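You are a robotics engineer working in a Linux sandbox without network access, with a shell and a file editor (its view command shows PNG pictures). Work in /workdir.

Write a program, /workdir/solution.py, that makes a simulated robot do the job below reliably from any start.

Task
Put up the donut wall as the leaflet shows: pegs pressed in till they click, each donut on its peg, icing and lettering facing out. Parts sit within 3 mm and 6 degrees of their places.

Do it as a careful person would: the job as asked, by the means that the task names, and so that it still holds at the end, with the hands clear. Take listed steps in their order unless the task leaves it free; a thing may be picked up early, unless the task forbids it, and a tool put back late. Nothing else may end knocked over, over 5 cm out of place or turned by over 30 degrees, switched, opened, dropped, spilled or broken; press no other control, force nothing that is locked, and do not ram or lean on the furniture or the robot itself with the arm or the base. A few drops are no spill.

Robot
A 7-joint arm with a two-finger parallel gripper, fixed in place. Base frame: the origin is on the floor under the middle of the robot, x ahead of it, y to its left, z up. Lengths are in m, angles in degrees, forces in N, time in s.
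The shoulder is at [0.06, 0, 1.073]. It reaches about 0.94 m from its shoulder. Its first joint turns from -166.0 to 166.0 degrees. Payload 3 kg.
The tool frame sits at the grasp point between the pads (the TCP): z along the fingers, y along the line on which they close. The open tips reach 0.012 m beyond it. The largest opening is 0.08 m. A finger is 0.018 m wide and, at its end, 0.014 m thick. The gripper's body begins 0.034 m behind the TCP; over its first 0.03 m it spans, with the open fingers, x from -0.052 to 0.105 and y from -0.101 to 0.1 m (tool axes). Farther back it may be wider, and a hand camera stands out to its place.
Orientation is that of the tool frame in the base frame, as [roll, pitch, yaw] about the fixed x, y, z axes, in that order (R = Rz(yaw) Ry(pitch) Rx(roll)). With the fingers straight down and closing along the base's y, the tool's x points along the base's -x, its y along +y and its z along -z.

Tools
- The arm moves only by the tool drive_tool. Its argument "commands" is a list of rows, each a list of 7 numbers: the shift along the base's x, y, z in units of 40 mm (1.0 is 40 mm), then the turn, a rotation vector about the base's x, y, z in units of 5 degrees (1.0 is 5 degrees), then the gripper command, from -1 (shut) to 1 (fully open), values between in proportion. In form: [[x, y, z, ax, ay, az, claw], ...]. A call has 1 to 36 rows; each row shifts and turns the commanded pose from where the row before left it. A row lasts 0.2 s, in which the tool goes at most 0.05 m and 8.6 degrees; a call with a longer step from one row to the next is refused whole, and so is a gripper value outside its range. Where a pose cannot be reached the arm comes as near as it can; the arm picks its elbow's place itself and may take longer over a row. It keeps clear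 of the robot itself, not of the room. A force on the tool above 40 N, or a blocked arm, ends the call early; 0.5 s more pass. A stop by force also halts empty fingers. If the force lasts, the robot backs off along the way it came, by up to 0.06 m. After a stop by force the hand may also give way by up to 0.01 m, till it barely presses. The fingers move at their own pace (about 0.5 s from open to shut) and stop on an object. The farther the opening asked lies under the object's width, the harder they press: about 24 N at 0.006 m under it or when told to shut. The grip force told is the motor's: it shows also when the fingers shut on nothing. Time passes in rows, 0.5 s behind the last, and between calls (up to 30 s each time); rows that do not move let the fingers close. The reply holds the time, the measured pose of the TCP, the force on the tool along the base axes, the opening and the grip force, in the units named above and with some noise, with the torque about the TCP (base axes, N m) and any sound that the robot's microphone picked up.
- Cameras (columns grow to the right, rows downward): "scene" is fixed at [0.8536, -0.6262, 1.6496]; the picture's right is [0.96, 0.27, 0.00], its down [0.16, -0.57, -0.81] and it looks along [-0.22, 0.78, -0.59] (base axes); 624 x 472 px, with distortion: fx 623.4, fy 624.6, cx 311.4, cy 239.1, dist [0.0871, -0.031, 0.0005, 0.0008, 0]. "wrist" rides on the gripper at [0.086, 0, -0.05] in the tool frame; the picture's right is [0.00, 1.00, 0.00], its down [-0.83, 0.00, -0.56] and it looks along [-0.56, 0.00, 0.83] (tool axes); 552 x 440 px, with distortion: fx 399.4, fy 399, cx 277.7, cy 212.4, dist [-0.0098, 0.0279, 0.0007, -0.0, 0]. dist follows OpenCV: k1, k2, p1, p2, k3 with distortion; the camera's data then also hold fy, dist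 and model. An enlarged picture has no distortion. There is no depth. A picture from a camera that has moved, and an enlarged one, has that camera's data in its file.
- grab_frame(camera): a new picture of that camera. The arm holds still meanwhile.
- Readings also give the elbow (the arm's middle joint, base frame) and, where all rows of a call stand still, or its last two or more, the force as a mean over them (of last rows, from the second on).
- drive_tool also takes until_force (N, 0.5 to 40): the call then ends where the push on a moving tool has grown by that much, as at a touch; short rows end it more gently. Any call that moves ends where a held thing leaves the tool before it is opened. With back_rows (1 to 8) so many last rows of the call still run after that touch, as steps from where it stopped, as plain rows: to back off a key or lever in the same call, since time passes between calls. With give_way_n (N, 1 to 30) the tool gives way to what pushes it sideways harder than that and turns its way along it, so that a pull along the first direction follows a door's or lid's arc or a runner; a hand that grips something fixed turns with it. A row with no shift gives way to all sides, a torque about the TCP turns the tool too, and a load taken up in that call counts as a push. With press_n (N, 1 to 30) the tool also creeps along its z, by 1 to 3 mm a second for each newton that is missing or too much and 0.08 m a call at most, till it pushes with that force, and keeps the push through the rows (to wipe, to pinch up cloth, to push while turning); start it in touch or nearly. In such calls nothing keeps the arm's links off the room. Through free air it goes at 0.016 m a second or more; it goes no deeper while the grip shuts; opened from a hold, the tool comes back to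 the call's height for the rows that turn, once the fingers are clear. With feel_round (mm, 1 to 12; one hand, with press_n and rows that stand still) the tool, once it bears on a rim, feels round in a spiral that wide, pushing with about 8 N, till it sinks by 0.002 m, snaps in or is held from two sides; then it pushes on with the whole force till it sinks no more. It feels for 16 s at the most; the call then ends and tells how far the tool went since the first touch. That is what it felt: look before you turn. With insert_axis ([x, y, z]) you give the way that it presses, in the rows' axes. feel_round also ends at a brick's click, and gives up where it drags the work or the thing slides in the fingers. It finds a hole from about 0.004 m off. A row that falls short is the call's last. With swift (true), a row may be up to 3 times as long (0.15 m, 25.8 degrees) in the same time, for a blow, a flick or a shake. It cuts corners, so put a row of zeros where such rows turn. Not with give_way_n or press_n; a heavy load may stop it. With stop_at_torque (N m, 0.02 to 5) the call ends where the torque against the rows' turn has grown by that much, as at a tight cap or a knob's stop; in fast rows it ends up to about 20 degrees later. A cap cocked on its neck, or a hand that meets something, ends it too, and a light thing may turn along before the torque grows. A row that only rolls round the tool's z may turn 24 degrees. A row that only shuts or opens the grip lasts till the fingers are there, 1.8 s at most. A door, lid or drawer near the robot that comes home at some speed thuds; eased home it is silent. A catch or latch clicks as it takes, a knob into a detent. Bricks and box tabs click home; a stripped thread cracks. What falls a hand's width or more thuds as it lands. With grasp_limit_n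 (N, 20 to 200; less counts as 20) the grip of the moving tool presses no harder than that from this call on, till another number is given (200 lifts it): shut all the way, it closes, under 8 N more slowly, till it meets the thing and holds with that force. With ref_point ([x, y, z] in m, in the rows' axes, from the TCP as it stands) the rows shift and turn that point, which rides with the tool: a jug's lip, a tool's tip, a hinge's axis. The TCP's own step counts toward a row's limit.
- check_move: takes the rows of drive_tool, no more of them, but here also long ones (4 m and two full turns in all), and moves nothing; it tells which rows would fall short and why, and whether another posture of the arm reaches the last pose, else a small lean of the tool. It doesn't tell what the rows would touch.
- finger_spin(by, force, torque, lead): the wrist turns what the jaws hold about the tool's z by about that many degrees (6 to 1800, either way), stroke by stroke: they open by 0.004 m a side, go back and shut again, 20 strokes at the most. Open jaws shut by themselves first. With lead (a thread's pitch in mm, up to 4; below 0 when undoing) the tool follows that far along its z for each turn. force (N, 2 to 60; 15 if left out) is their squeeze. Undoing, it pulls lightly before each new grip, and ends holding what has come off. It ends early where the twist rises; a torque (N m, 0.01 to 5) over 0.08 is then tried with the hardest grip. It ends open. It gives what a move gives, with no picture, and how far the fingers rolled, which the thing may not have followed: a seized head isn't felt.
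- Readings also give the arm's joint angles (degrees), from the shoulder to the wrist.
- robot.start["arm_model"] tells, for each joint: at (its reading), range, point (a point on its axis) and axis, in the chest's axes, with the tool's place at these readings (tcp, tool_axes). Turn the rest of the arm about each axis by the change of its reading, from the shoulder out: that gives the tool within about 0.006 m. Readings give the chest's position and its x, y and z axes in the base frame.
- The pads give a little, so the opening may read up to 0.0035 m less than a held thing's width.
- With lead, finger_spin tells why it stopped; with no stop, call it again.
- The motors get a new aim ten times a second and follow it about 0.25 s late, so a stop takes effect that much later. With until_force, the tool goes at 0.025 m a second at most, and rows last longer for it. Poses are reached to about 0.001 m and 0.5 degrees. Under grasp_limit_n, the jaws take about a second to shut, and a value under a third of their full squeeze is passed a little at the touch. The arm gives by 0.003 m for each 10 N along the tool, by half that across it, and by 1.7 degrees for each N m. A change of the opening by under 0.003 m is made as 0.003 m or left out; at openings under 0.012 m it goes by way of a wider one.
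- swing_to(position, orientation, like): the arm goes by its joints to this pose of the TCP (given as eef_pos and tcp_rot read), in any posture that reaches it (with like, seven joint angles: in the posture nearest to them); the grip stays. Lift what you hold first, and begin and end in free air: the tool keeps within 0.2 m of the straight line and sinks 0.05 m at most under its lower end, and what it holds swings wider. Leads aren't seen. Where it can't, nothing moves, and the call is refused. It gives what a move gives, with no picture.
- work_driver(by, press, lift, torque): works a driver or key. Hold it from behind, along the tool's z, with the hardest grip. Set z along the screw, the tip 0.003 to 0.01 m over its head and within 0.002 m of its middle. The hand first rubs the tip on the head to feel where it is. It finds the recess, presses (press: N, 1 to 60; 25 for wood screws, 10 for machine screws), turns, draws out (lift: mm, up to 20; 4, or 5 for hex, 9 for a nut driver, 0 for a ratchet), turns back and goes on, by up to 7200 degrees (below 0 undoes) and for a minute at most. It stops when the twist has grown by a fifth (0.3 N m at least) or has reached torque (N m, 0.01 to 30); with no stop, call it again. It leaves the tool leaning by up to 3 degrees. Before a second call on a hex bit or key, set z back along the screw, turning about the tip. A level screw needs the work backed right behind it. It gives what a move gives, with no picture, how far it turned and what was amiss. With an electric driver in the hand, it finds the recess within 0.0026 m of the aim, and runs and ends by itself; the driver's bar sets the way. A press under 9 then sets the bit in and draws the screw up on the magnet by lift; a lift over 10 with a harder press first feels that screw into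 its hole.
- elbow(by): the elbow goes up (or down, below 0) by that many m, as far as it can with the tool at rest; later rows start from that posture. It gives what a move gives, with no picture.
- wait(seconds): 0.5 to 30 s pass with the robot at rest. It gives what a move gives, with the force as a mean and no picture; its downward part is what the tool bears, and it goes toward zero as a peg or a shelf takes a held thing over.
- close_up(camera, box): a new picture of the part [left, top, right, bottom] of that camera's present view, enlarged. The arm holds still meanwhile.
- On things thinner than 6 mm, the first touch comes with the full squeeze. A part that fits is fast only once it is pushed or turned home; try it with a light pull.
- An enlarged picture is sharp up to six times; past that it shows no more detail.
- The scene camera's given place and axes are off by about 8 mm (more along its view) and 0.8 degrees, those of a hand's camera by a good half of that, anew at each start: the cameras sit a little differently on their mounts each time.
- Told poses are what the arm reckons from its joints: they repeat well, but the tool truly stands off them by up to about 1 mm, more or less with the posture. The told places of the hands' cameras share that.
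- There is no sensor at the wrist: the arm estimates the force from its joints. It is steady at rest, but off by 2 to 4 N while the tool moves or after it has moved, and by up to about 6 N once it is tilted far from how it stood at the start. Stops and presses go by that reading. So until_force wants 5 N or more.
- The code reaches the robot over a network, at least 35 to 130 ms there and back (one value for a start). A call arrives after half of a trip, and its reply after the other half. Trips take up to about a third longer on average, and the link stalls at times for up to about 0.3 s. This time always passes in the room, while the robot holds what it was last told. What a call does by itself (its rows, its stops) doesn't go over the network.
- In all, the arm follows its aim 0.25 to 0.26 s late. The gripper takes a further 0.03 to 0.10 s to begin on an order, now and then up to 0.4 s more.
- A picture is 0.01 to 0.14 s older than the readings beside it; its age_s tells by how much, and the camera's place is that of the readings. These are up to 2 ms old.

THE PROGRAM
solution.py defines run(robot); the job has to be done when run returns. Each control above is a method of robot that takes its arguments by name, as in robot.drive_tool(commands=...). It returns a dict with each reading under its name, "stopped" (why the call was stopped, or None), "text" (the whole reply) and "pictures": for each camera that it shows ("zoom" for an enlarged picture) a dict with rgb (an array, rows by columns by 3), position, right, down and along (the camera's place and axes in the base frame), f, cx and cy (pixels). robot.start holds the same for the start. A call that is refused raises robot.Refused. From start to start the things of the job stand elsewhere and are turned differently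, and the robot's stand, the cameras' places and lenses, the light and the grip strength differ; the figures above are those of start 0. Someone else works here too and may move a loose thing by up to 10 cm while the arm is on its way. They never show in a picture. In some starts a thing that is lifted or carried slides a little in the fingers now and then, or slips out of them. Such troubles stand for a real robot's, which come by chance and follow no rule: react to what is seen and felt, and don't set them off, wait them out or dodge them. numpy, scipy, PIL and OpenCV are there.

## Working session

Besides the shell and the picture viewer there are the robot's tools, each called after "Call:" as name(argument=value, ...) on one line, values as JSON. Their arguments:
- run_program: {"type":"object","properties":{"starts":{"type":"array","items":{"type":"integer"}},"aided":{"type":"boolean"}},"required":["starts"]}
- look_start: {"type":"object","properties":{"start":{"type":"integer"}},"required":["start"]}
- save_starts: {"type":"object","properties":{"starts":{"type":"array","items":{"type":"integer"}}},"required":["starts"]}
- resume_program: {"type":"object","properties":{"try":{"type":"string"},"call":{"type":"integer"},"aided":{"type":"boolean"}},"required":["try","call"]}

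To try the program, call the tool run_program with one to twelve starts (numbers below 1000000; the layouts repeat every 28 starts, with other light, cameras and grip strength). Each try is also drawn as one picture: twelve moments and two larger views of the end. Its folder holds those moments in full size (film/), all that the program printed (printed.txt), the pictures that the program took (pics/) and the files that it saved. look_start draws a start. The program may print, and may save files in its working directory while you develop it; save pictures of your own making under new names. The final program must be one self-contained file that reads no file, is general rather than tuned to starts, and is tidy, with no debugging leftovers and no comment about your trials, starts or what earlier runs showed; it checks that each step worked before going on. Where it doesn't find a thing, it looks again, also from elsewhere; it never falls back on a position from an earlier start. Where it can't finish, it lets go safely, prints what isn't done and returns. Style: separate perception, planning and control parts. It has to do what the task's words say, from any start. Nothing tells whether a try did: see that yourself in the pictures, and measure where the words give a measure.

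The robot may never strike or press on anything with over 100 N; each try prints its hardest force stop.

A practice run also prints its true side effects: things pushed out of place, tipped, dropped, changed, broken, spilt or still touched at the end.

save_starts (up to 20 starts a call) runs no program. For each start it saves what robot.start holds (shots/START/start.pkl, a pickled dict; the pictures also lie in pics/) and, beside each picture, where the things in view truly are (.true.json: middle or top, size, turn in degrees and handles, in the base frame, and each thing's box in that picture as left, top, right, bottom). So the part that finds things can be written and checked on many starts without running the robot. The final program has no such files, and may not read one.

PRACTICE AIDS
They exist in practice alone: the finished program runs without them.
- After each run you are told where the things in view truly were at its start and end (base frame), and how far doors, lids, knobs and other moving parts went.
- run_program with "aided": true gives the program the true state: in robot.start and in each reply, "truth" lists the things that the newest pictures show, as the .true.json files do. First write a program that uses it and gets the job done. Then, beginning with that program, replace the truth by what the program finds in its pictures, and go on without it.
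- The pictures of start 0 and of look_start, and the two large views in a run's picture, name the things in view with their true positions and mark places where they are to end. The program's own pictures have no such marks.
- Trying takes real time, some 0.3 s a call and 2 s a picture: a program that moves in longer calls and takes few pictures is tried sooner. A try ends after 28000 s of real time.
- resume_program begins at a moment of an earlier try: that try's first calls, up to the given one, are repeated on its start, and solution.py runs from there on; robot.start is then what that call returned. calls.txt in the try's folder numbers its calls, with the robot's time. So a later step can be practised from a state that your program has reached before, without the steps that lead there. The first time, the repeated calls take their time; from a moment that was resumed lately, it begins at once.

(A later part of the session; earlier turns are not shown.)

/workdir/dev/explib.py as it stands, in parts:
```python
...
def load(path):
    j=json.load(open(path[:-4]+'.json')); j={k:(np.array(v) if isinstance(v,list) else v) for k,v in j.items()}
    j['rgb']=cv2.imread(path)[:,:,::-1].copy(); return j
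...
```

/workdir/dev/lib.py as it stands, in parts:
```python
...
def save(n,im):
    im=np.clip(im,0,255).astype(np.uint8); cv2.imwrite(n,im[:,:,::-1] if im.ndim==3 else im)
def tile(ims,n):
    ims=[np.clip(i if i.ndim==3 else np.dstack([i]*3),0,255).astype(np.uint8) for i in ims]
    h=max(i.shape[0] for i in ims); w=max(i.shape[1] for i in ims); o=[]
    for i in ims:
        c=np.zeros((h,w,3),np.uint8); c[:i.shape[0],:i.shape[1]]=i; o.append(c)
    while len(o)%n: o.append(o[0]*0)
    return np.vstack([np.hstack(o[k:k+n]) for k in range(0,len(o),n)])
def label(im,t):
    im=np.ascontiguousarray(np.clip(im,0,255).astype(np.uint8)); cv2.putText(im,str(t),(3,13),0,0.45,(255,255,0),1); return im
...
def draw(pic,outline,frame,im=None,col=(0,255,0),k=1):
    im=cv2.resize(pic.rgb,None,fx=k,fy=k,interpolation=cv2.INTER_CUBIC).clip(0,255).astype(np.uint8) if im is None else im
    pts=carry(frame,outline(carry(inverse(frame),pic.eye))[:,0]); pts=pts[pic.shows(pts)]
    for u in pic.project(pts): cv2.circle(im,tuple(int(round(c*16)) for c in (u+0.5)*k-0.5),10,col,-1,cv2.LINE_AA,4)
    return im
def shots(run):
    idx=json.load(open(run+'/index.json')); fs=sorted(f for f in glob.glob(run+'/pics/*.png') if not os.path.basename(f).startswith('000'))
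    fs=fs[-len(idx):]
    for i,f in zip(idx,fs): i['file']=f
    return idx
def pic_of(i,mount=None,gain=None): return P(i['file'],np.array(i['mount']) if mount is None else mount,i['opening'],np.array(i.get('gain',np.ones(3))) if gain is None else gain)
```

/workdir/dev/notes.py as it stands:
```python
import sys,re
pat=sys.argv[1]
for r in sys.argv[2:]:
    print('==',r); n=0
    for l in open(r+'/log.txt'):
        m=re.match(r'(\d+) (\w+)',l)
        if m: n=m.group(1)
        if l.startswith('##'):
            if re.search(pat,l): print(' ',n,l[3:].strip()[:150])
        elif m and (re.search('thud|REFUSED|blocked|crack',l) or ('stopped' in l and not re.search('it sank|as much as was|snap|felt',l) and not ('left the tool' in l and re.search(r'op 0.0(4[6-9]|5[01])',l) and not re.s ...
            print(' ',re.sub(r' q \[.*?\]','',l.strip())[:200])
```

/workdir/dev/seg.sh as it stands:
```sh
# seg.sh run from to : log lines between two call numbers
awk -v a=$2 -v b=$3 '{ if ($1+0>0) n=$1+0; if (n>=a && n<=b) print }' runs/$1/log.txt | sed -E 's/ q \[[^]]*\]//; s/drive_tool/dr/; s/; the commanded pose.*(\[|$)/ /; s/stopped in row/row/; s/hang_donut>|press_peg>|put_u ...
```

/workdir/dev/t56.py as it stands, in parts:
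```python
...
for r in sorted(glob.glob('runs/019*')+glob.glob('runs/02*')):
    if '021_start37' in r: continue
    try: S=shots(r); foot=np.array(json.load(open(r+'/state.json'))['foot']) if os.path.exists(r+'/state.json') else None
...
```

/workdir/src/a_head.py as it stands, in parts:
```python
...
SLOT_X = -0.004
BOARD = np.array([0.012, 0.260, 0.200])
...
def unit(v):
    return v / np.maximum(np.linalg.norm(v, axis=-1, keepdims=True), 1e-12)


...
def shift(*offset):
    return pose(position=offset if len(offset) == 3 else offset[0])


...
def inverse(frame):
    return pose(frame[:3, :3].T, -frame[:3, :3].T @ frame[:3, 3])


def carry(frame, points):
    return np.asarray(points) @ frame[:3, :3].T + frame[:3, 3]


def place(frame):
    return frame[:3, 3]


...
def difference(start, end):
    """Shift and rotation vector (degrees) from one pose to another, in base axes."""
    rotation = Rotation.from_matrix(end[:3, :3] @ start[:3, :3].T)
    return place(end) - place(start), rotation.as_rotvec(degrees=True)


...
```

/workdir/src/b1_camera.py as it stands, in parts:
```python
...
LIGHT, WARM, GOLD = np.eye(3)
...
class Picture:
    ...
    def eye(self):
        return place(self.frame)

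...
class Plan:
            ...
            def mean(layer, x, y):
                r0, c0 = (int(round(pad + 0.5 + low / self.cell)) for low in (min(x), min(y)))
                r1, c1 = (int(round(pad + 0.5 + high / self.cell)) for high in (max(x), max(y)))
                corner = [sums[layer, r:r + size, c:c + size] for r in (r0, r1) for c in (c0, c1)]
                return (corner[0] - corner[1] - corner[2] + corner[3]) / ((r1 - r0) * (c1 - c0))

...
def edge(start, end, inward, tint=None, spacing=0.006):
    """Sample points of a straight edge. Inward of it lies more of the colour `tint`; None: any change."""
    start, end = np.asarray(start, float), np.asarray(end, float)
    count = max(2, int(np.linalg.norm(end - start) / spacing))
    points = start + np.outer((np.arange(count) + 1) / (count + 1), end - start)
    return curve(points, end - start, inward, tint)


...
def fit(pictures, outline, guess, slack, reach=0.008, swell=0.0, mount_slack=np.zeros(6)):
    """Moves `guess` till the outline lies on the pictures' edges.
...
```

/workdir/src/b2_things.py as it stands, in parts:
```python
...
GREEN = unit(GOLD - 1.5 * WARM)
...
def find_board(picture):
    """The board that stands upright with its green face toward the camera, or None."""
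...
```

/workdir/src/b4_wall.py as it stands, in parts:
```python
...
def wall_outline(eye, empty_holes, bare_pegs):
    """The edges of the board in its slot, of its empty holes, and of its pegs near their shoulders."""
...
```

Call:
run_program(starts=[37,39,41,47,48,53,36,29,32,35], aided=true)

```text
start 37: the program ran to its end; ended at 2186 s after 1270 calls; force stops 0; side effects: none; picture: runs/023_start37/film.png
truly, at the start (base frame, m): peg board middle [0.18, 0.733, 0.856], turned 47.0 degrees; donut sign middle [0.525, 0.76, 0.761], turned -48.0 degrees; pink ring donut middle [0.724, 0.136, 0.756], turned 18.0 degrees; brown ring donut middle [0.451, 0.3, 0.75], turned -32.0 degrees; white ring donut middle [0.425, 0.398, 0.75], turned -132.0 degrees; white ring donut middle [0.585, 0.222, 0.757], turned 33.0 degrees; pink ring donut middle [0.523, 0.368, 0.75], turned -92.0 degrees; brown ring donut middle [0.695, 0.276, 0.757], turned 120.0 degrees; donut peg middle [0.279, 0.493, 0.773], turned -43.0 degrees; donut peg middle [0.312, 0.527, 0.773], turned -43.0 degrees; donut peg middle [0.344, 0.562, 0.773], turned -43.0 degrees; donut peg middle [0.313, 0.46, 0.773], turned -43.0 degrees; donut peg middle [0.346, 0.494, 0.773], turned -43.0 degrees; donut peg middle [0.379, 0.529, 0.773], turned -43.0 degrees; slate platter middle [0.719, 0.255, 0.743], turned -50.0 degrees; marble foot middle [0.559, 0.537, 0.756], turned -45.0 degrees
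truly, at the end (base frame, m): peg board middle [0.556, 0.533, 0.856], turned -45.0 degrees; donut sign middle [0.556, 0.533, 0.969], turned -45.0 degrees; pink ring donut middle [0.654, 0.252, 0.773], turned 25.0 degrees; brown ring donut middle [0.54, 0.517, 0.903], turned 133.0 degrees; white ring donut middle [0.6, 0.458, 0.903], turned 143.0 degrees; white ring donut middle [0.481, 0.579, 0.828], turned 134.0 degrees; pink ring donut middle [0.49, 0.365, 0.75], turned -166.0 degrees; brown ring donut middle [0.534, 0.396, 0.75], turned -65.0 degrees; donut peg middle [0.6, 0.457, 0.831], turned -45.0 degrees; donut peg middle [0.54, 0.517, 0.831], turned 135.0 degrees; donut peg middle [0.48, 0.578, 0.831], turned 135.0 degrees; donut peg middle [0.48, 0.577, 0.906], turned 135.0 degrees; donut peg middle [0.54, 0.517, 0.905], turned 134.0 degrees; donut peg middle [0.6, 0.457, 0.905], turned -53.0 degrees; marble foot middle [0.559, 0.537, 0.756], turned -45.0 degrees; peg holder middle [0.329, 0.509, 0.748], turned -44.0 degrees

start 39: the program ran to its end; ended at 1218 s after 768 calls; force stops 0; side effects: none; picture: runs/023_start39/film.png
truly, at the start (base frame, m): peg board middle [0.332, 0.78, 0.856], turned 56.0 degrees; donut sign middle [0.219, 0.792, 0.761], turned 52.0 degrees; pink ring donut middle [0.435, 0.442, 0.75], turned -131.0 degrees; brown ring donut middle [0.825, 0.234, 0.757], turned -35.0 degrees; white ring donut middle [0.801, 0.326, 0.755], turned 164.0 degrees; white ring donut middle [0.673, 0.277, 0.754], turned 140.0 degrees; pink ring donut middle [0.76, 0.071, 0.757], turned 161.0 degrees; brown ring donut middle [0.478, 0.281, 0.75], turned -15.0 degrees; donut peg middle [0.352, 0.611, 0.773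], turned -24.0 degrees; donut peg middle [0.371, 0.655, 0.773], turned -24.0 degrees; donut peg middle [0.391, 0.698, 0.773], turned -24.0 degrees; donut peg middle [0.396, 0.591, 0.773], turned -24.0 degrees; donut peg middle [0.415, 0.635, 0.773], turned -24.0 degrees; donut peg middle [0.434, 0.679, 0.773], turned -24.0 degrees; slate platter middle [0.742, 0.186, 0.743], turned -38.0 degrees
truly, at the end (base frame, m): peg board middle [0.59, 0.499, 0.856], turned -45.0 degrees; donut sign middle [0.59, 0.498, 0.969], turned -45.0 degrees; pink ring donut middle [0.46, 0.408, 0.75], turned 180.0 degrees; brown ring donut middle [0.634, 0.422, 0.827], turned 136.0 degrees; white ring donut middle [0.514, 0.544, 0.828], turned 145.0 degrees; white ring donut middle [0.634, 0.423, 0.903], turned -39.0 degrees; pink ring donut middle [0.541, 0.202, 0.75], turned -79.0 degrees; brown ring donut middle [0.575, 0.484, 0.902], turned 64.0 degrees; donut peg middle [0.634, 0.423, 0.83], turned 136.0 degrees; donut peg middle [0.574, 0.483, 0.831], turned 135.0 degrees; donut peg middle [0.514, 0.543, 0.83], turned -174.0 degrees; donut peg middle [0.514, 0.543, 0.905], turned 134.0 degrees; donut peg middle [0.574, 0.483, 0.905], turned 131.0 degrees; donut peg middle [0.634, 0.423, 0.905], turned -143.0 degrees; marble foot middle [0.594, 0.502, 0.756], turned -45.0 degrees; peg holder middle [0.392, 0.644, 0.748], turned -24.0 degrees

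start 41: the program ran to its end; ended at 122 s after 87 calls; force stops 0; side effects: none; picture: runs/023_start41/film.png
truly, at the start (base frame, m): peg board middle [0.326, 0.787, 0.856], turned 57.0 degrees; donut sign middle [0.494, 0.614, 0.761], turned 48.0 degrees; pink ring donut middle [0.48, 0.41, 0.75], turned -111.0 degrees; brown ring donut middle [0.777, 0.351, 0.75], turned -47.0 degrees; white ring donut middle [0.772, 0.036, 0.757], turned -117.0 degrees; white ring donut middle [0.544, 0.339, 0.75], turned 152.0 degrees; pink ring donut middle [0.609, 0.242, 0.75], turned 107.0 degrees; brown ring donut middle [0.766, 0.213, 0.757], turned -159.0 degrees; donut peg middle [0.32, 0.453, 0.773], turned -14.0 degrees; donut peg middle [0.332, 0.5, 0.773], turned -14.0 degrees; donut peg middle [0.343, 0.546, 0.773], turned -14.0 degrees; donut peg middle [0.366, 0.441, 0.773], turned -14.0 degrees; donut peg middle [0.378, 0.488, 0.773], turned -14.0 degrees; donut peg middle [0.39, 0.534, 0.773], turned -14.0 degrees; peg holder middle [0.355, 0.494, 0.748], turned -14.0 degrees; marble foot middle [0.629, 0.467, 0.756], turned -45.0 degrees
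truly, at the end (base frame, m): peg board middle [0.626, 0.465, 0.856], turned -45.0 degrees; donut sign middle [0.516, 0.268, 0.761], turned -70.0 degrees; pink ring donut middle [0.48, 0.41, 0.75], turned -111.0 degrees; brown ring donut middle [0.777, 0.351, 0.75], turned -47.0 degrees; white ring donut middle [0.772, 0.036, 0.757], turned -117.0 degrees; white ring donut middle [0.544, 0.339, 0.75], turned 152.0 degrees; pink ring donut middle [0.609, 0.242, 0.75], turned 107.0 degrees; brown ring donut middle [0.766, 0.213, 0.757], turned -159.0 degrees; donut peg middle [0.32, 0.453, 0.773], turned -14.0 degrees; donut peg middle [0.332, 0.5, 0.773], turned -14.0 degrees; donut peg middle [0.343, 0.546, 0.773], turned -14.0 degrees; donut peg middle [0.366, 0.441, 0.773], turned -14.0 degrees; donut peg middle [0.378, 0.488, 0.773], turned -14.0 degrees; donut peg middle [0.39, 0.534, 0.773], turned -14.0 degrees; peg holder middle [0.355, 0.494, 0.748], turned -14.0 degrees

start 47: the program ran to its end; ended at 131 s after 89 calls; force stops 0; side effects: none; picture: runs/023_start47/film.png
truly, at the start (base frame, m): peg board middle [0.209, 0.712, 0.856], turned 29.0 degrees; donut sign middle [0.625, 0.647, 0.761], turned 150.0 degrees; pink ring donut middle [0.5, 0.322, 0.75], turned -86.0 degrees; brown ring donut middle [0.71, 0.002, 0.75], turned 19.0 degrees; white ring donut middle [0.631, 0.128, 0.757], turned 113.0 degrees; white ring donut middle [0.484, 0.212, 0.75], turned 112.0 degrees; pink ring donut middle [0.364, 0.388, 0.75], turned 149.0 degrees; brown ring donut middle [0.757, 0.081, 0.75], turned 117.0 degrees; donut peg middle [0.242, 0.554, 0.773], turned -59.0 degrees; donut peg middle [0.283, 0.579, 0.773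], turned -59.0 degrees; donut peg middle [0.324, 0.604, 0.773], turned -59.0 degrees; donut peg middle [0.267, 0.513, 0.773], turned -59.0 degrees; donut peg middle [0.308, 0.538, 0.773], turned -59.0 degrees; donut peg middle [0.349, 0.563, 0.773], turned -59.0 degrees; slate platter middle [0.667, 0.19, 0.743], turned -45.0 degrees
truly, at the end (base frame, m): peg board middle [0.555, 0.465, 0.856], turned -45.0 degrees; donut sign middle [0.261, 0.451, 0.761], turned 130.0 degrees; pink ring donut middle [0.5, 0.322, 0.75], turned -86.0 degrees; brown ring donut middle [0.71, 0.002, 0.75], turned 19.0 degrees; white ring donut middle [0.631, 0.128, 0.757], turned 113.0 degrees; white ring donut middle [0.484, 0.212, 0.75], turned 112.0 degrees; pink ring donut middle [0.364, 0.388, 0.75], turned 149.0 degrees; brown ring donut middle [0.757, 0.081, 0.75], turned 117.0 degrees; donut peg middle [0.242, 0.554, 0.773], turned -59.0 degrees; donut peg middle [0.283, 0.579, 0.773], turned -59.0 degrees; donut peg middle [0.324, 0.604, 0.773], turned -59.0 degrees; donut peg middle [0.267, 0.513, 0.773], turned -59.0 degrees; donut peg middle [0.308, 0.538, 0.773], turned -59.0 degrees; donut peg middle [0.349, 0.563, 0.773], turned -59.0 degrees; peg holder middle [0.295, 0.559, 0.748], turned -59.0 degrees; board holder middle [0.209, 0.712, 0.757], turned -60.0 degrees

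start 48: the program ran to its end; ended at 1146 s after 799 calls; force stops 1, the hardest at 40 N; side effects: none; picture: runs/023_start48/film.png
truly, at the start (base frame, m): peg board middle [0.22, 0.703, 0.856], turned 58.0 degrees; donut sign middle [0.576, 0.658, 0.761], turned 76.0 degrees; pink ring donut middle [0.467, 0.353, 0.75], turned -176.0 degrees; brown ring donut middle [0.778, 0.125, 0.756], turned -109.0 degrees; white ring donut middle [0.707, 0.19, 0.757], turned 49.0 degrees; white ring donut middle [0.659, 0.282, 0.756], turned 177.0 degrees; pink ring donut middle [0.326, 0.388, 0.75], turned -135.0 degrees; brown ring donut middle [0.633, 0.032, 0.753], turned -125.0 degrees; donut peg middle [0.199, 0.516, 0.773], turned -54.0 degrees; donut peg middle [0.237, 0.545, 0.773], turned -54.0 degrees; donut peg middle [0.276, 0.573, 0.773], turned -54.0 degrees; donut peg middle [0.227, 0.478, 0.773], turned -54.0 degrees; donut peg middle [0.266, 0.506, 0.773], turned -54.0 degrees; donut peg middle [0.304, 0.535, 0.773], turned -54.0 degrees; peg holder middle [0.252, 0.526, 0.748], turned -54.0 degrees; board holder middle [0.22, 0.703, 0.757], turned -32.0 degrees
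truly, at the end (base frame, m): peg board middle [0.555, 0.463, 0.856], turned -45.0 degrees; donut sign middle [0.461, 0.708, 0.75], turned 51.0 degrees; pink ring donut middle [0.539, 0.448, 0.828], turned -67.0 degrees; brown ring donut middle [0.54, 0.448, 0.903], turned 160.0 degrees; white ring donut middle [0.48, 0.51, 0.828], turned 130.0 degrees; white ring donut middle [0.599, 0.387, 0.903], turned -43.0 degrees; pink ring donut middle [0.479, 0.507, 0.903], turned -52.0 degrees; brown ring donut middle [0.599, 0.387, 0.828], turned -45.0 degrees; donut peg middle [0.479, 0.507, 0.83], turned -51.0 degrees; donut peg middle [0.539, 0.447, 0.831], turned 135.0 degrees; donut peg middle [0.599, 0.387, 0.831], turned 135.0 degrees; donut peg middle [0.599, 0.387, 0.905], turned -114.0 degrees; donut peg middle [0.539, 0.447, 0.905], turned 136.0 degrees; donut peg middle [0.479, 0.507, 0.905], turned 135.0 degrees; marble foot middle [0.559, 0.467, 0.756], turned -45.0 degrees; peg holder middle [0.252, 0.525, 0.748], turned -54.0 degrees

start 53: the program ran to its end; ended at 149 s after 91 calls; force stops 0; side effects: none; picture: runs/023_start53/film.png
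truly, at the start (base frame, m): peg board middle [0.226, 0.761, 0.856], turned 20.0 degrees; donut sign middle [0.512, 0.738, 0.761], turned -76.0 degrees; pink ring donut middle [0.392, 0.41, 0.75], turned -43.0 degrees; brown ring donut middle [0.816, 0.144, 0.754], turned -57.0 degrees; white ring donut middle [0.714, 0.037, 0.757], turned 168.0 degrees; white ring donut middle [0.754, 0.203, 0.757], turned -48.0 degrees; pink ring donut middle [0.338, 0.352, 0.75], turned -163.0 degrees; brown ring donut middle [0.877, 0.219, 0.75], turned 43.0 degrees; donut peg middle [0.313, 0.543, 0.773], turned -44.0 degrees; donut peg middle [0.347, 0.577, 0.773], turned -44.0 degrees; donut peg middle [0.38, 0.612, 0.773], turned -44.0 degrees; donut peg middle [0.348, 0.509, 0.773], turned -44.0 degrees; donut peg middle [0.381, 0.544, 0.773], turned -44.0 degrees; donut peg middle [0.414, 0.579, 0.773], turned -44.0 degrees; slate platter middle [0.703, 0.178, 0.743], turned -33.0 degrees
truly, at the end (base frame, m): peg board middle [0.555, 0.465, 0.856], turned -45.0 degrees; donut sign middle [0.485, 0.304, 0.761], turned -50.0 degrees; pink ring donut middle [0.392, 0.41, 0.75], turned -43.0 degrees; brown ring donut middle [0.816, 0.144, 0.754], turned -57.0 degrees; white ring donut middle [0.714, 0.037, 0.757], turned 168.0 degrees; white ring donut middle [0.754, 0.203, 0.757], turned -48.0 degrees; pink ring donut middle [0.338, 0.352, 0.75], turned -163.0 degrees; brown ring donut middle [0.877, 0.219, 0.75], turned 43.0 degrees; donut peg middle [0.313, 0.543, 0.773], turned -44.0 degrees; donut peg middle [0.347, 0.577, 0.773], turned -44.0 degrees; donut peg middle [0.38, 0.612, 0.773], turned -44.0 degrees; donut peg middle [0.348, 0.509, 0.773], turned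 -44.0 degrees; donut peg middle [0.381, 0.544, 0.773], turned -44.0 degrees; donut peg middle [0.414, 0.579, 0.773], turned -44.0 degrees; peg holder middle [0.364, 0.561, 0.748], turned -44.0 degrees

start 36: the program ran to its end; ended at 974 s after 720 calls; force stops 0; side effects: none; picture: runs/023_start36/film.png
truly, at the start (base frame, m): peg board middle [0.614, 0.56, 0.856], turned -22.0 degrees; donut sign middle [0.705, 0.424, 0.761], turned 39.0 degrees; pink ring donut middle [0.436, 0.22, 0.75], turned -118.0 degrees; brown ring donut middle [0.41, 0.115, 0.75], turned 63.0 degrees; white ring donut middle [0.395, -0.126, 0.755], turned 30.0 degrees; white ring donut middle [0.505, 0.011, 0.75], turned -165.0 degrees; pink ring donut middle [0.654, -0.277, 0.757], turned -165.0 degrees; brown ring donut middle [0.601, -0.063, 0.75], turned 111.0 degrees; donut peg middle [0.419, 0.432, 0.773], turned -119.0 degrees; donut peg middle [0.461, 0.409, 0.773], turned -119.0 degrees; donut peg middle [0.503, 0.386, 0.773], turned -119.0 degrees; donut peg middle [0.396, 0.39, 0.773], turned -119.0 degrees; donut peg middle [0.438, 0.367, 0.773], turned -119.0 degrees; donut peg middle [0.48, 0.344, 0.773], turned -119.0 degrees; peg holder middle [0.449, 0.388, 0.748], turned -119.0 degrees; board holder middle [0.614, 0.56, 0.757], turned -112.0 degrees
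truly, at the end (base frame, m): peg board middle [0.62, 0.135, 0.856], turned -90.0 degrees; donut sign middle [0.619, 0.135, 0.969], turned -90.0 degrees; pink ring donut middle [0.598, 0.135, 0.828], turned -92.0 degrees; brown ring donut middle [0.395, 0.099, 0.75], turned 61.0 degrees; white ring donut middle [0.597, 0.05, 0.903], turned -82.0 degrees; white ring donut middle [0.599, 0.22, 0.828], turned -91.0 degrees; pink ring donut middle [0.599, 0.22, 0.902], turned 85.0 degrees; brown ring donut middle [0.598, 0.135, 0.903], turned -74.0 degrees; donut peg middle [0.597, 0.22, 0.83], turned 164.0 degrees; donut peg middle [0.597, 0.135, 0.831], turned 90.0 degrees; donut peg middle [0.597, 0.05, 0.905], turned 90.0 degrees; donut peg middle [0.597, 0.05, 0.831], turned 141.0 degrees; donut peg middle [0.597, 0.135, 0.905], turned 93.0 degrees; donut peg middle [0.597, 0.22, 0.905], turned -94.0 degrees; marble foot middle [0.625, 0.135, 0.756], turned -90.0 degrees; peg holder middle [0.45, 0.389, 0.748], turned -118.0 degrees

start 29: the program ran to its end; ended at 1226 s after 847 calls; force stops 0; side effects: none; picture: runs/023_start29/film.png
truly, at the start (base frame, m): peg board middle [0.268, 0.648, 0.856], turned 73.0 degrees; donut sign middle [0.45, 0.383, 0.761], turned 55.0 degrees; pink ring donut middle [0.616, 0.108, 0.75], turned -158.0 degrees; brown ring donut middle [0.544, 0.21, 0.75], turned 102.0 degrees; white ring donut middle [0.555, 0.352, 0.75], turned -109.0 degrees; white ring donut middle [0.857, 0.29, 0.756], turned 139.0 degrees; pink ring donut middle [0.78, -0.002, 0.75], turned -151.0 degrees; brown ring donut middle [0.72, 0.256, 0.756], turned -131.0 degrees; donut peg middle [0.343, 0.438, 0.773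], turned -43.0 degrees; donut peg middle [0.376, 0.473, 0.773], turned -43.0 degrees; donut peg middle [0.408, 0.508, 0.773], turned -43.0 degrees; donut peg middle [0.379, 0.405, 0.773], turned -43.0 degrees; donut peg middle [0.411, 0.441, 0.773], turned -43.0 degrees; donut peg middle [0.444, 0.476, 0.773], turned -43.0 degrees; peg holder middle [0.394, 0.457, 0.748], turned -43.0 degrees; board holder middle [0.268, 0.648, 0.757], turned -17.0 degrees
truly, at the end (base frame, m): peg board middle [0.626, 0.464, 0.856], turned -45.0 degrees; donut sign middle [0.626, 0.463, 0.969], turned -45.0 degrees; pink ring donut middle [0.578, 0.402, 0.767], turned -45.0 degrees; brown ring donut middle [0.543, 0.211, 0.75], turned 102.0 degrees; white ring donut middle [0.671, 0.389, 0.902], turned -100.0 degrees; white ring donut middle [0.423, 0.381, 0.75], turned -42.0 degrees; pink ring donut middle [0.608, 0.297, 0.75], turned 7.0 degrees; brown ring donut middle [0.611, 0.449, 0.903], turned -46.0 degrees; donut peg middle [0.67, 0.388, 0.831], turned 136.0 degrees; donut peg middle [0.61, 0.448, 0.831], turned 135.0 degrees; donut peg middle [0.55, 0.508, 0.831], turned -42.0 degrees; donut peg middle [0.55, 0.508, 0.906], turned 134.0 degrees; donut peg middle [0.61, 0.448, 0.906], turned -47.0 degrees; donut peg middle [0.67, 0.387, 0.905], turned -123.0 degrees; marble foot middle [0.629, 0.467, 0.756], turned -45.0 degrees; peg holder middle [0.392, 0.457, 0.748], turned -43.0 degrees

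start 32: the program ran to its end; ended at 892 s after 573 calls; force stops 0; side effects: none; picture: runs/023_start32/film.png
truly, at the start (base frame, m): peg board middle [0.248, 0.651, 0.856], turned 42.0 degrees; donut sign middle [0.458, 0.685, 0.761], turned 129.0 degrees; pink ring donut middle [0.922, 0.195, 0.757], turned 101.0 degrees; brown ring donut middle [0.492, 0.322, 0.75], turned -128.0 degrees; white ring donut middle [0.592, 0.235, 0.75], turned 162.0 degrees; white ring donut middle [0.781, 0.198, 0.757], turned 153.0 degrees; pink ring donut middle [0.819, 0.301, 0.757], turned -97.0 degrees; brown ring donut middle [0.852, 0.124, 0.757], turned 146.0 degrees; donut peg middle [0.284, 0.537, 0.773], turned -54.0 degrees; donut peg middle [0.322, 0.565, 0.773], turned -54.0 degrees; donut peg middle [0.361, 0.594, 0.773], turned -54.0 degrees; donut peg middle [0.312, 0.498, 0.773], turned -54.0 degrees; donut peg middle [0.351, 0.527, 0.773], turned -54.0 degrees; donut peg middle [0.389, 0.555, 0.773], turned -54.0 degrees; board holder middle [0.248, 0.651, 0.757], turned -48.0 degrees; peg holder middle [0.336, 0.546, 0.748], turned -54.0 degrees
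truly, at the end (base frame, m): peg board middle [0.626, 0.464, 0.856], turned -45.0 degrees; donut sign middle [0.626, 0.464, 0.969], turned -45.0 degrees; pink ring donut middle [0.334, 0.421, 0.75], turned 60.0 degrees; brown ring donut middle [0.458, 0.336, 0.75], turned -156.0 degrees; white ring donut middle [0.67, 0.388, 0.903], turned -48.0 degrees; white ring donut middle [0.781, 0.198, 0.757], turned 153.0 degrees; pink ring donut middle [0.852, 0.32, 0.757], turned 107.0 degrees; brown ring donut middle [0.644, 0.212, 0.75], turned 152.0 degrees; donut peg middle [0.61, 0.448, 0.831], turned 117.0 degrees; donut peg middle [0.67, 0.388, 0.831], turned 135.0 degrees; donut peg middle [0.358, 0.573, 0.762], turned -99.0 degrees; donut peg middle [0.67, 0.388, 0.906], turned -144.0 degrees; donut peg middle [0.61, 0.448, 0.906], turned -46.0 degrees; donut peg middle [0.55, 0.508, 0.906], turned 135.0 degrees; marble foot middle [0.629, 0.467, 0.756], turned -45.0 degrees; peg holder middle [0.337, 0.547, 0.748], turned -53.0 degrees

start 35: the program ran to its end; ended at 45 s after 38 calls; force stops 0; side effects: none; picture: runs/023_start35/film.png
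truly, at the start (base frame, m): peg board middle [0.331, 0.802, 0.856], turned 32.0 degrees; donut sign middle [0.411, 0.495, 0.761], turned -116.0 degrees; pink ring donut middle [0.506, 0.449, 0.75], turned 77.0 degrees; brown ring donut middle [0.769, 0.385, 0.75], turned 43.0 degrees; white ring donut middle [0.572, 0.28, 0.75], turned 44.0 degrees; white ring donut middle [0.731, 0.281, 0.757], turned -164.0 degrees; pink ring donut middle [0.764, 0.189, 0.757], turned 45.0 degrees; brown ring donut middle [0.901, 0.238, 0.757], turned -147.0 degrees; donut peg middle [0.318, 0.619, 0.773], turned -39.0 degrees; donut peg middle [0.348, 0.656, 0.773], turned -39.0 degrees; donut peg middle [0.378, 0.694, 0.773], turned -39.0 degrees; donut peg middle [0.355, 0.589, 0.773], turned -39.0 degrees; donut peg middle [0.386, 0.626, 0.773], turned -39.0 degrees; donut peg middle [0.416, 0.664, 0.773], turned -39.0 degrees
truly, at the end (base frame, m): peg board middle [0.331, 0.802, 0.856], turned 32.0 degrees; donut sign middle [0.411, 0.495, 0.761], turned -116.0 degrees; pink ring donut middle [0.506, 0.449, 0.75], turned 77.0 degrees; brown ring donut middle [0.769, 0.385, 0.75], turned 43.0 degrees; white ring donut middle [0.572, 0.28, 0.75], turned 44.0 degrees; white ring donut middle [0.731, 0.281, 0.757], turned -164.0 degrees; pink ring donut middle [0.764, 0.189, 0.757], turned 45.0 degrees; brown ring donut middle [0.901, 0.238, 0.757], turned -147.0 degrees; donut peg middle [0.318, 0.619, 0.773], turned -39.0 degrees; donut peg middle [0.348, 0.656, 0.773], turned -39.0 degrees; donut peg middle [0.378, 0.694, 0.773], turned -39.0 degrees; donut peg middle [0.355, 0.589, 0.773], turned -39.0 degrees; donut peg middle [0.386, 0.626, 0.773], turned -39.0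 degrees; donut peg middle [0.416, 0.664, 0.773], turned -39.0 degrees; peg holder middle [0.367, 0.641, 0.748], turned -39.0 degrees; board holder middle [0.331, 0.802, 0.757], turned -58.0 degrees
```

```bash
cd /workdir && python dev/notes.py ':|FAIL|board seen|board miss' runs/023_start41 runs/023_start47 runs/023_start53 runs/023_start35 | cut -c1-170; grep -a -A12 FAIL runs/023_start*/log.txt | head -30
```

```text
== runs/023_start41
  39 board seen [ 19.  440.9   0. ] [  0.    0.  102.8]
  58 board miss [ 0.3 -0.5  0.3]
  64 put_up_board: the board is not where it was
  68 put_up_board: the board is not where it was
  72 put_up_board: the board is not where it was
  76 put_up_board: the board is not where it was
  80 put_up_board: the board is not where it was
  84 put_up_board: the board is not where it was
== runs/023_start47
  41 board seen [-67.7 420.4   0. ] [ 0.   0.  74.5]
  60 board miss [-0.  -0.4  0. ]
  66 put_up_board: the board is not where it was
  70 put_up_board: the board is not where it was
  74 put_up_board: the board is not where it was
  78 put_up_board: the board is not where it was
  82 put_up_board: the board is not where it was
  86 put_up_board: the board is not where it was
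== runs/023_start53
  41 board seen [-22.5 441.3   0. ] [ 0.   0.  64.8]
  62 board miss [0.2 0.2 0.2]
  68 put_up_board: the board is not where it was
  72 put_up_board: the board is not where it was
  76 put_up_board: the board is not where it was
  80 put_up_board: the board is not where it was
  84 put_up_board: the board is not where it was
  88 put_up_board: the board is not where it was
== runs/023_start35
  25 board seen [-21.4 397.3   0. ] [ 0.  0. 77.]
  25 put_up_board: the board is out of reach
  27 board seen [-18.9 396.6   0. ] [ 0.  0. 77.]
  27 put_up_board: the board is out of reach
  29 board seen [-21.6 397.2   0. ] [ 0.  0. 77.]
  29 put_up_board: the board is out of reach
  31 board seen [-21.5 397.2   0. ] [ 0.  0. 77.]
  31 put_up_board: the board is out of reach
  33 board seen [-20.9 397.2   0. ] [ 0.  0. 77.]
  33 put_up_board: the board is out of reach
  35 board seen [-21.6 397.2   0. ] [ 0.  0. 77.]
  35 put_up_board: the board is out of reach
```

```bash
cd /workdir && cat src/b2_things.py
```

```text
# ------------------------------------------------------------------------------------------------
# Perception: the foot, and the camera's calibration on it
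# ------------------------------------------------------------------------------------------------
FLAT = np.array([0.01, 0.01, 0, 0, 0, 5.0])


def foot_outline(_eye):
    slot = polygon(rectangle(SLOT, FOOT[2], SLOT_X), LIGHT, 0.004)
    slot[:, 2] *= -1
    return np.concatenate([polygon(rectangle(FOOT, FOOT[2]), LIGHT), slot])


def find_foot(picture):
    """The foot, known by its dark slot between two bright bands, or None."""
    plan = Plan(picture, ground(picture, TABLE_Z + FOOT[2]), 0.5, 0.003)

    def score(mean):
        steps = [mean(0, (side * 0.012, side * 0.05), y) - mean(0, (-0.004, 0.004), y)
                 for side in (-1, 1) for y in ((-0.13, -0.045), (-0.045, 0.045), (0.045, 0.13))]
        for side in (-1, 1):
            end = (side * 0.133, side * 0.143)
            steps.append(mean(0, (-0.004, 0.004), end) - mean(0, (-0.004, 0.004), (side * 0.112, side * 0.128)))
            steps.append(mean(0, (-0.05, 0.05), end) - mean(0, (-0.05, 0.05), (side * 0.148, side * 0.163)) + 0.15)
        return (mean(-1, (-0.05, 0.05), (-0.163, 0.163)) > 0.995) * np.min(steps, 0)

    strength, frame = plan.search([np.log(plan.light + 3)], score, 2.0)
    if strength < 0.25:
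        return None
    if frame[:2, 0] @ place(frame)[:2] < 0:
        frame = frame @ turn(Z, 180)
    frame, support, _ = fit([picture], foot_outline, frame @ shift(-SLOT_X, 0, -FOOT[2]), FLAT + [0, 0, 0.004, 0, 0, 0])
    return standing(*place(frame)[:2], heading(frame[:, 0])) if support > 0.7 else None


def shows_foot(picture, foot):
    """Whether the picture agrees with this pose of the foot."""
    if picture.shows(carry(foot, foot_outline(picture.eye)[:, 0]), rim=10).sum() < 20:
        return True
    return fit([picture], foot_outline, foot, [0.003, 0.003, 0.001, 0, 0, 0.3], 0.005)[1] > 0.35


def white_balance(pictures, foot):
    """The gains that make the marble a neutral light grey."""
    spots = carry(foot, grid(np.r_[-0.06:-0.015:0.004, 0.012:0.06:0.004], np.r_[-0.13:0.13:0.004], [FOOT[2]]))
    colours = np.concatenate([p.sample(p.project(spots), p.raw)[p.shows(spots)] for p in pictures])
    colours = colours[colours.max(1) <= max(250, np.percentile(colours.max(1), 20))]
    return 180 / np.median(colours[colours.sum(1) >= np.median(colours.sum(1))], 0)


def calibrate(pictures, foot):
    """The foot's pose and the camera's true mount, from pictures of the foot from several sides.

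    The foot is first fitted in each picture alone; the mount is what makes these fits agree.
    """
    mount_slack, corners = np.array([0.005, 0.005, 0.008, 0.6, 0.6, 0.6]), rectangle(FOOT, FOOT[2])
    seen = []
    for picture in pictures:
        fits = []
        for offset in sorted(grid(either_way(0.015, 0.03), either_way(0.025), [0]), key=np.linalg.norm):
            fits.append(fit([picture], foot_outline, foot @ shift(offset), [0.02, 0.02, 0.02, 1, 1, 3], 0.025))
            if fits[-1][1] > 0.9:
                break
        alone, support, _ = max(fits, key=lambda result: result[1])
        seen.append((picture.project(carry(alone, corners)), support ** 4))

    def residuals(step):
        return np.concatenate([weight * (picture.project(carry(foot @ nudge(step[:6]), corners), nudge(step[6:])) - pixels).ravel()
                               for picture, (pixels, weight) in zip(pictures, seen)])

    step = settle(residuals, np.zeros(12), np.r_[0.015, 0.015, 0, 0, 0, 2, mount_slack], 1.0, 2.0, rounds=10)
    foot, remount = foot @ nudge(step[:6]), nudge(step[6:])
    for reach in (0.005, 0.002):
        for picture in pictures:
            picture.mount = picture.mount @ remount
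        foot, support, remount = fit(pictures, foot_outline, foot, [0.01, 0.01, 0.002, 0, 0, 2], reach, 1.0, mount_slack)
    return foot, pictures[0].mount @ remount, support


# ------------------------------------------------------------------------------------------------
# Perception: the board and the sign
# ------------------------------------------------------------------------------------------------
GREEN = unit(GOLD - 1.5 * WARM)
CREAM = unit(GOLD - WARM)


def is_green(warm, gold):
    return (gold > 22) & (warm < 6)


def board_outline(_eye):
    """The rim of the green face, as far as it stands out of a slot."""
    x, y, top = -BOARD[0] / 2, BOARD[1] / 2, BOARD[2]
    return np.concatenate([edge((x, -y, top), (x, y, top), -Z, unit(0.15 * GREEN - LIGHT), 0.004)]
                          + [edge((x, side * y, 0.03), (x, side * y, top), -side * Y, unit(0.4 * GREEN - LIGHT), 0.004)
                             for side in (-1, 1)])


def fit_board(picture, guess):
    """The board that stands in the slot near the guess, however deep and askew, or None."""
    board, support, _ = fit([picture], board_outline, guess, [0.0004, 0.012, 0.012, 4, 1.5, 0.2], 0.025, swell=1.0)
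    return board if support > 0.6 else None


def find_board(picture):
    """The board that stands upright with its green face toward the camera, or None."""
    centre = ground(picture, TABLE_Z + 0.11)
    plans = [Plan(picture, shift(0, 0, rise) @ centre, 0.45, 0.003) for rise in (-0.045, 0.05)]
    strip = np.all([is_green(plan.warm, plan.gold) & plan.shown for plan in plans], 0)
    labels, count = ndimage.label(ndimage.binary_closing(strip, iterations=2))
    if not count:
        return None
    points = plans[0].points[labels == 1 + np.argmax(np.bincount(labels.ravel())[1:])]
    if len(points) < 100:
        return None
    across, along = np.linalg.eigh(np.cov(points[:, :2].T))[1].T
    across = across * np.sign(across @ (points.mean(0) - picture.eye)[:2])
    spread = np.percentile((points - points.mean(0))[:, :2] @ along, [1, 99])
    fits = [fit([picture], board_outline, standing(*(points.mean(0)[:2] + along * middle), heading(across), TABLE_Z + 0.008),
                [0.02, 0.02, 0, 0, 0, 8], 0.025)[:2] for middle in spread + [BOARD[1] / 2, -BOARD[1] / 2]]
    frame, support = max(fits, key=lambda result: result[1])
    return frame if support > 0.6 else None


def sign_outline(eye):
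    return box_outline(SIGN, eye, CREAM)


def fit_sign(picture, guess, slack=FLAT, reach=0.012):
    sign, support, _ = fit([picture], sign_outline, guess, slack, reach)
    return sign if support > 0.55 else None


def find_sign(picture):
    """The sign that stands on the table, whichever way it faces, or None."""
    centre = ground(picture, TABLE_Z)
    cell = 0.002 if picture.scale(place(centre)) > 1200 else 0.003
    plans = [Plan(picture, shift(0, 0, z) @ centre, 150 * cell, cell) for z in (0.036, 0.018)]
    cream = np.all([ndimage.binary_fill_holes((p.gold > 3) & (p.gold < 20) & (p.warm < 11) & (p.light > 14) | p.glare) & p.shown
                    for p in plans], 0)

    def score(mean):
        inside = np.min([mean(0, (-0.008, 0.008), (y, y + 0.04)) for y in (-0.06, -0.02, 0.02)], 0)
        flanks = [mean(0, (side * 0.024, side * 0.036), (-0.06, 0.06)) for side in (-1, 1)]
        flanks += [mean(0, (-0.01, 0.01), (side * 0.07, side * 0.09)) for side in (-1, 1)]
        return inside - np.max(flanks, 0) + 0.2 * mean(0, (-0.014, 0.014), (-0.07, 0.07))

    strength, frame = plans[0].search([cream], score, 4.0)
    return fit_sign(picture, standing(*place(frame)[:2], heading(frame[:, 0]))) if strength > 0.4 else None


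def lettering(picture, sign):
    """The sign's pose with its lettering toward -x, or None if the picture does not tell."""
    if carry(inverse(sign), picture.eye)[0] > 0:
        sign = sign @ turn(Z, 180)
    face = carry(sign, grid([-SIGN[0] / 2], np.linspace(-0.045, 0.045, 60), np.linspace(0.011, 0.031, 12)))
    _, warm, _ = picture.tones_at(face)
    if len(warm) < 0.6 * len(face) or unit(face.mean(0) - picture.eye) @ sign[:3, 0] < 0.25:
        return None
    return sign if np.mean(warm > 28) > 0.08 else sign @ turn(Z, 180)
```

```bash
cd /workdir && cat > dev/t57.py <<'E'
exec(open('/workdir/dev/lib.py').read())
ims=[]
for r in sys.argv[1:]:
    S=shots(r); foot=np.array(json.load(open(r+'/state.json'))['foot']); seat=foot@shift(SLOT_X,0,0.008)
    for j,i in enumerate(S):
        if i['tag'].endswith('see_board>view') and i['n']>50:
            p=pic_of(i); b,s,_=fit([p], board_outline, seat, [0.0004, 0.012, 0.012, 4, 1.5, 0.2], 0.025, swell=1.0)
            print(r,j,s,[x.round(4) for x in difference(np.eye(4),inverse(seat)@b)])
            ims.append(label(draw(p,board_outline,b,draw(p,board_outline,seat,col=(255,0,0))),r[-2:]+' %d'%j)); 
            if len(ims)%2==0: break
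save('dev/g.png',tile(ims[:4],2))
E
python dev/t57.py runs/023_start41 runs/023_start47; sh dev/seg.sh 023_start41 52 66 150
```

```text
runs/023_start41 14 0.10067114093959731 [array([ 0.    , -0.0039,  0.003 ]), array([ 0.0627,  0.115 , -0.0007])]
runs/023_start41 16 0.03355704697986577 [array([0.    , 0.001 , 0.0031]), array([0.4935, 0.0853, 0.0031])]
runs/023_start47 14 0.040268456375838924 [array([ 0.    , -0.0047,  0.0046]), array([-0.5746,  0.1607,  0.0012])]
runs/023_start47 16 0.03355704697986577 [array([ 0.    , -0.0022,  0.0039]), array([-0.513 ,  0.2099, -0.0002])]
52 dr {'until_force': 14} t 81 p [0.6235, 0.4574, 0.9729] F [-4.1, -1.8, -4.1] op 0.0119 g 39.0  
53 dr {'until_force': 14} t 83 p [0.6286, 0.4615, 0.9719] F [-1.3, -0.2, -3.5] op 0.0119 g 39.2  
54 dr {'until_force': 14} t 84 p [0.6285, 0.4617, 0.9668] F [-0.7, -0.1, -2.3] op 0.0119 g 38.9  
55 dr {'until_force': 14} t 86 p [0.64, 0.4501, 0.9679] F [-2.6, 1.6, -2.9] op 0.0119 g 39.1  
56 dr {'until_force': 14} t 89 p [0.6295, 0.4609, 0.9558] F [0.4, -1.7, -2.5] op 0.0119 g 39.4  
57 dr {'until_force': 14} t 90 p [0.6262, 0.4631, 0.9492] F [1.3, -2.6, -2.7] op 0.0119 g 39.3  
58 dr {'until_force': 8} t 92 p [0.6261, 0.464, 0.9426] F [-0.3, -0.5, -1.5] op 0.0119 g 38.6 row 7: the force on the tool changed by as much as was a
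## board miss [ 0.3 -0.5  0.3]
59 dr {'grasp_limit_n': 200} t 93 p [0.6262, 0.4639, 0.9429] F [-0.6, -1.0, 0.7] op 0.0500 g 0.0  
60 dr  t 94 p [0.6138, 0.4749, 0.9998] F [-0.7, -2.0, -1.2] op 0.0500 g 0.0  
61 swing_to  t 97 p [0.5272, 0.3642, 1.1033] F [0.7, -0.8, -0.4] op 0.0500 g 0.0  
62 PIC #14 board>see_board>view
63 swing_to  t 99 p [0.3341, 0.5482, 1.1591] F [-0.8, -1.6, 0.2] op 0.0500 g 0.0  
64 PIC #15 board>see_board>find_the_board>survey>view
## board: the board is not where it was
65 swing_to  t 101 p [0.5515, 0.4001, 1.1238] F [0.0, -2.3, -0.3] op 0.0500 g 0.1  
66 PIC #16 board>see_board>view
```

View /workdir/dev/g.png

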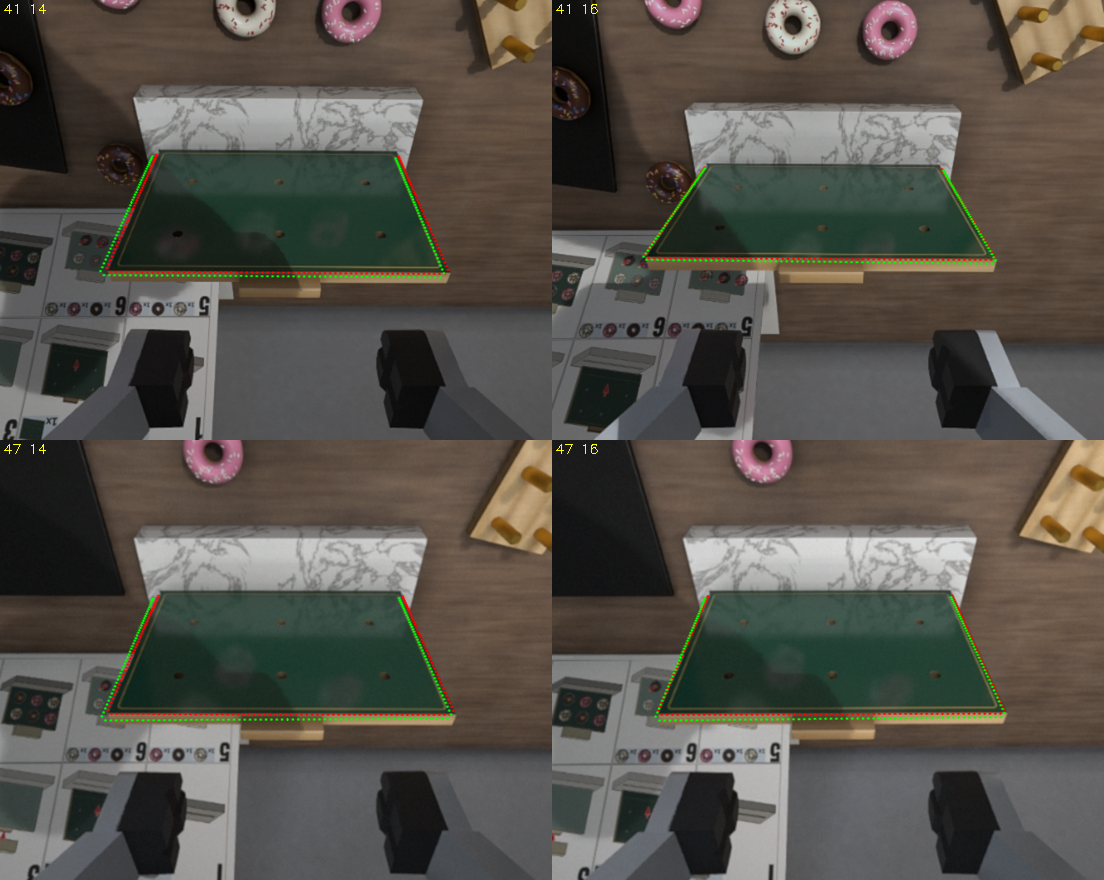

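```bash
cd /workdir && cat > dev/t58.py <<'E'
exec(open('/workdir/dev/lib.py').read())
r='runs/023_start41'; S=shots(r); foot=np.array(json.load(open(r+'/state.json'))['foot']); seat=foot@shift(SLOT_X,0,0.008)
_s=settle
def settle(*a,**k):
    o=_s(*a,**k); print(o[[0,1,2,3,4,5,12]].round(4)); return o
for j in (14,16): print(fit([pic_of(S[j])], board_outline, seat, [0.0004, 0.012, 0.012, 4, 1.5, 0.2], 0.025, swell=1.0)[1])
E
python dev/t58.py
```

```text
[ 0.0001 -0.0011 -0.0054  0.1315  1.7108  0.0359  1.0811]
[ 0.0001 -0.0011 -0.0055  0.2204  1.7759  0.0754  1.2556]
[ 0.0001 -0.0017 -0.004   0.1209  1.4455  0.0798  1.7833]
[ 0.0002 -0.0021 -0.0017 -0.002   0.9392  0.0281  2.5866]
[ 0.0002 -0.0023 -0.0005 -0.1135  0.6904 -0.0836  2.9729]
[ 0.     -0.0039  0.003   0.0627  0.115  -0.0007 -0.0506]
0.10067114093959731
[ 0.0001 -0.0004 -0.0071  0.4393  1.4527  0.0678  0.6792]
[ 0.0001 -0.0006 -0.0082  0.526   1.6514  0.1384  0.596 ]
[ 0.0001 -0.0011 -0.0071  0.5323  1.4769  0.2252  0.8496]
[ 0.0002 -0.0021 -0.0034  0.2078  0.9739  0.122   1.9683]
[ 0.0002 -0.0025 -0.001  -0.0408  0.6225 -0.0351  2.6568]
[ 0.      0.001   0.0031  0.4935  0.0853  0.0031 -0.0034]
0.03355704697986577
```

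```bash
cd /workdir && cat > dev/t59.py <<'E'
exec(open('/workdir/dev/lib.py').read())
items=[]
for r in sorted(glob.glob('runs/021*')+glob.glob('runs/023*')):
    if '021_start37' in r or not os.path.exists(r+'/state.json'): continue
    S=shots(r); foot=np.array(json.load(open(r+'/state.json'))['foot']); seat=foot@shift(SLOT_X,0,0.008); k=0
    for j,i in enumerate(S):
        T=[t for t in i['truth'] if t['name']=='peg board']
        if i['tag'].endswith('see_board>view') and T and k<4: items.append((r,j,i,seat,np.array(T[0]['centre']),T[0]['yaw'])); k+=1
print(len(items))
for g,gt in ((0.4,0.15),(1.0,0.15),(2.0,0.15),(4,0.15)):
    def board_outline(_eye):
        x, y, top = -BOARD[0] / 2, BOARD[1] / 2, BOARD[2]
        return np.concatenate([edge((x, -y, top), (x, y, top), -Z, unit(gt * GREEN - LIGHT), 0.004)]
                          + [edge((x, side * y, 0.03), (x, side * y, top), -side * Y, unit(g * GREEN - LIGHT), 0.004) for side in (-1, 1)])
    A=[];B=[];C=[]
    for r,j,i,seat,c,yaw in items:
        p=pic_of(i)
        if np.linalg.norm(c[:2]-place(seat)[:2])<0.02:
            b,s,_=fit([p], board_outline, seat, [0.0004, 0.012, 0.012, 4, 1.5, 0.2], 0.025)
            w,t=difference(np.eye(4),inverse(seat)@b); A.append([s,w[1]*1e3,w[2]*1e3,t[0],t[1]])
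            b,s,_=fit([p], lambda eye: wall_outline(eye, range(6), ()), seat,[0.0015, 0.0015, 0.0015, 0.25, 1.5, 0.3], 0.007)
            w,t=difference(np.eye(4),inverse(seat)@b); C.append([s,*(w*1e3),t[1]])
        else:
            b=find_board(p)
            B.append([9,9] if b is None else carry(inverse(b),c)[:2]*1e3)
    print(g,'loose',np.min(A,0).round(2),np.max(A,0).round(2),'\n   wall',np.min(C,0).round(2),np.mean(C,0).round(2),np.std(C,0).round(2),'\n   find',np.mean(B,0).round(1),np.std(B,0).round(1),np.abs(B).max(0).round(1))
E
python dev/t59.py
```

```text
56
0.4 loose [  0.59  -3.29 -13.53  -0.17  -0.06] [1.   0.76 1.71 4.25 4.18] 
   wall [ 0.34 -2.45 -2.62 -3.6  -0.16] [ 0.93  0.37  0.25 -1.76  0.16] [0.12 0.66 0.81 0.73 0.25] 
   find [1.5 1.3] [2.2 2.4] [9. 9.]
1.0 loose [  0.62  -3.09 -13.97  -0.47  -0.06] [1.   5.49 4.63 4.6  4.27] 
   wall [ 0.35 -2.18 -2.21 -3.65 -0.16] [ 0.93  0.39  0.27 -1.82  0.16] [0.12 0.62 0.76 0.68 0.26] 
   find [1.5 1.1] [2.3 2.5] [9. 9.]
2.0 loose [  0.61  -2.96 -14.02  -0.39  -0.05] [1.   5.54 4.51 4.59 4.4 ] 
   wall [ 0.35 -2.04 -2.15 -3.69 -0.15] [ 0.93  0.41  0.27 -1.85  0.17] [0.12 0.6  0.75 0.66 0.25] 
   find [1.5 1.1] [2.3 2.6] [9. 9.]
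4 loose [  0.6   -1.28 -14.03  -0.54  -0.04] [1.   5.52 4.53 4.59 4.51] 
   wall [ 0.35 -2.01 -2.16 -3.71 -0.15] [ 0.93  0.42  0.27 -1.87  0.17] [0.12 0.6  0.75 0.66 0.25] 
   find [1.8 1.2] [2.6 3. ] [9. 9.]
```

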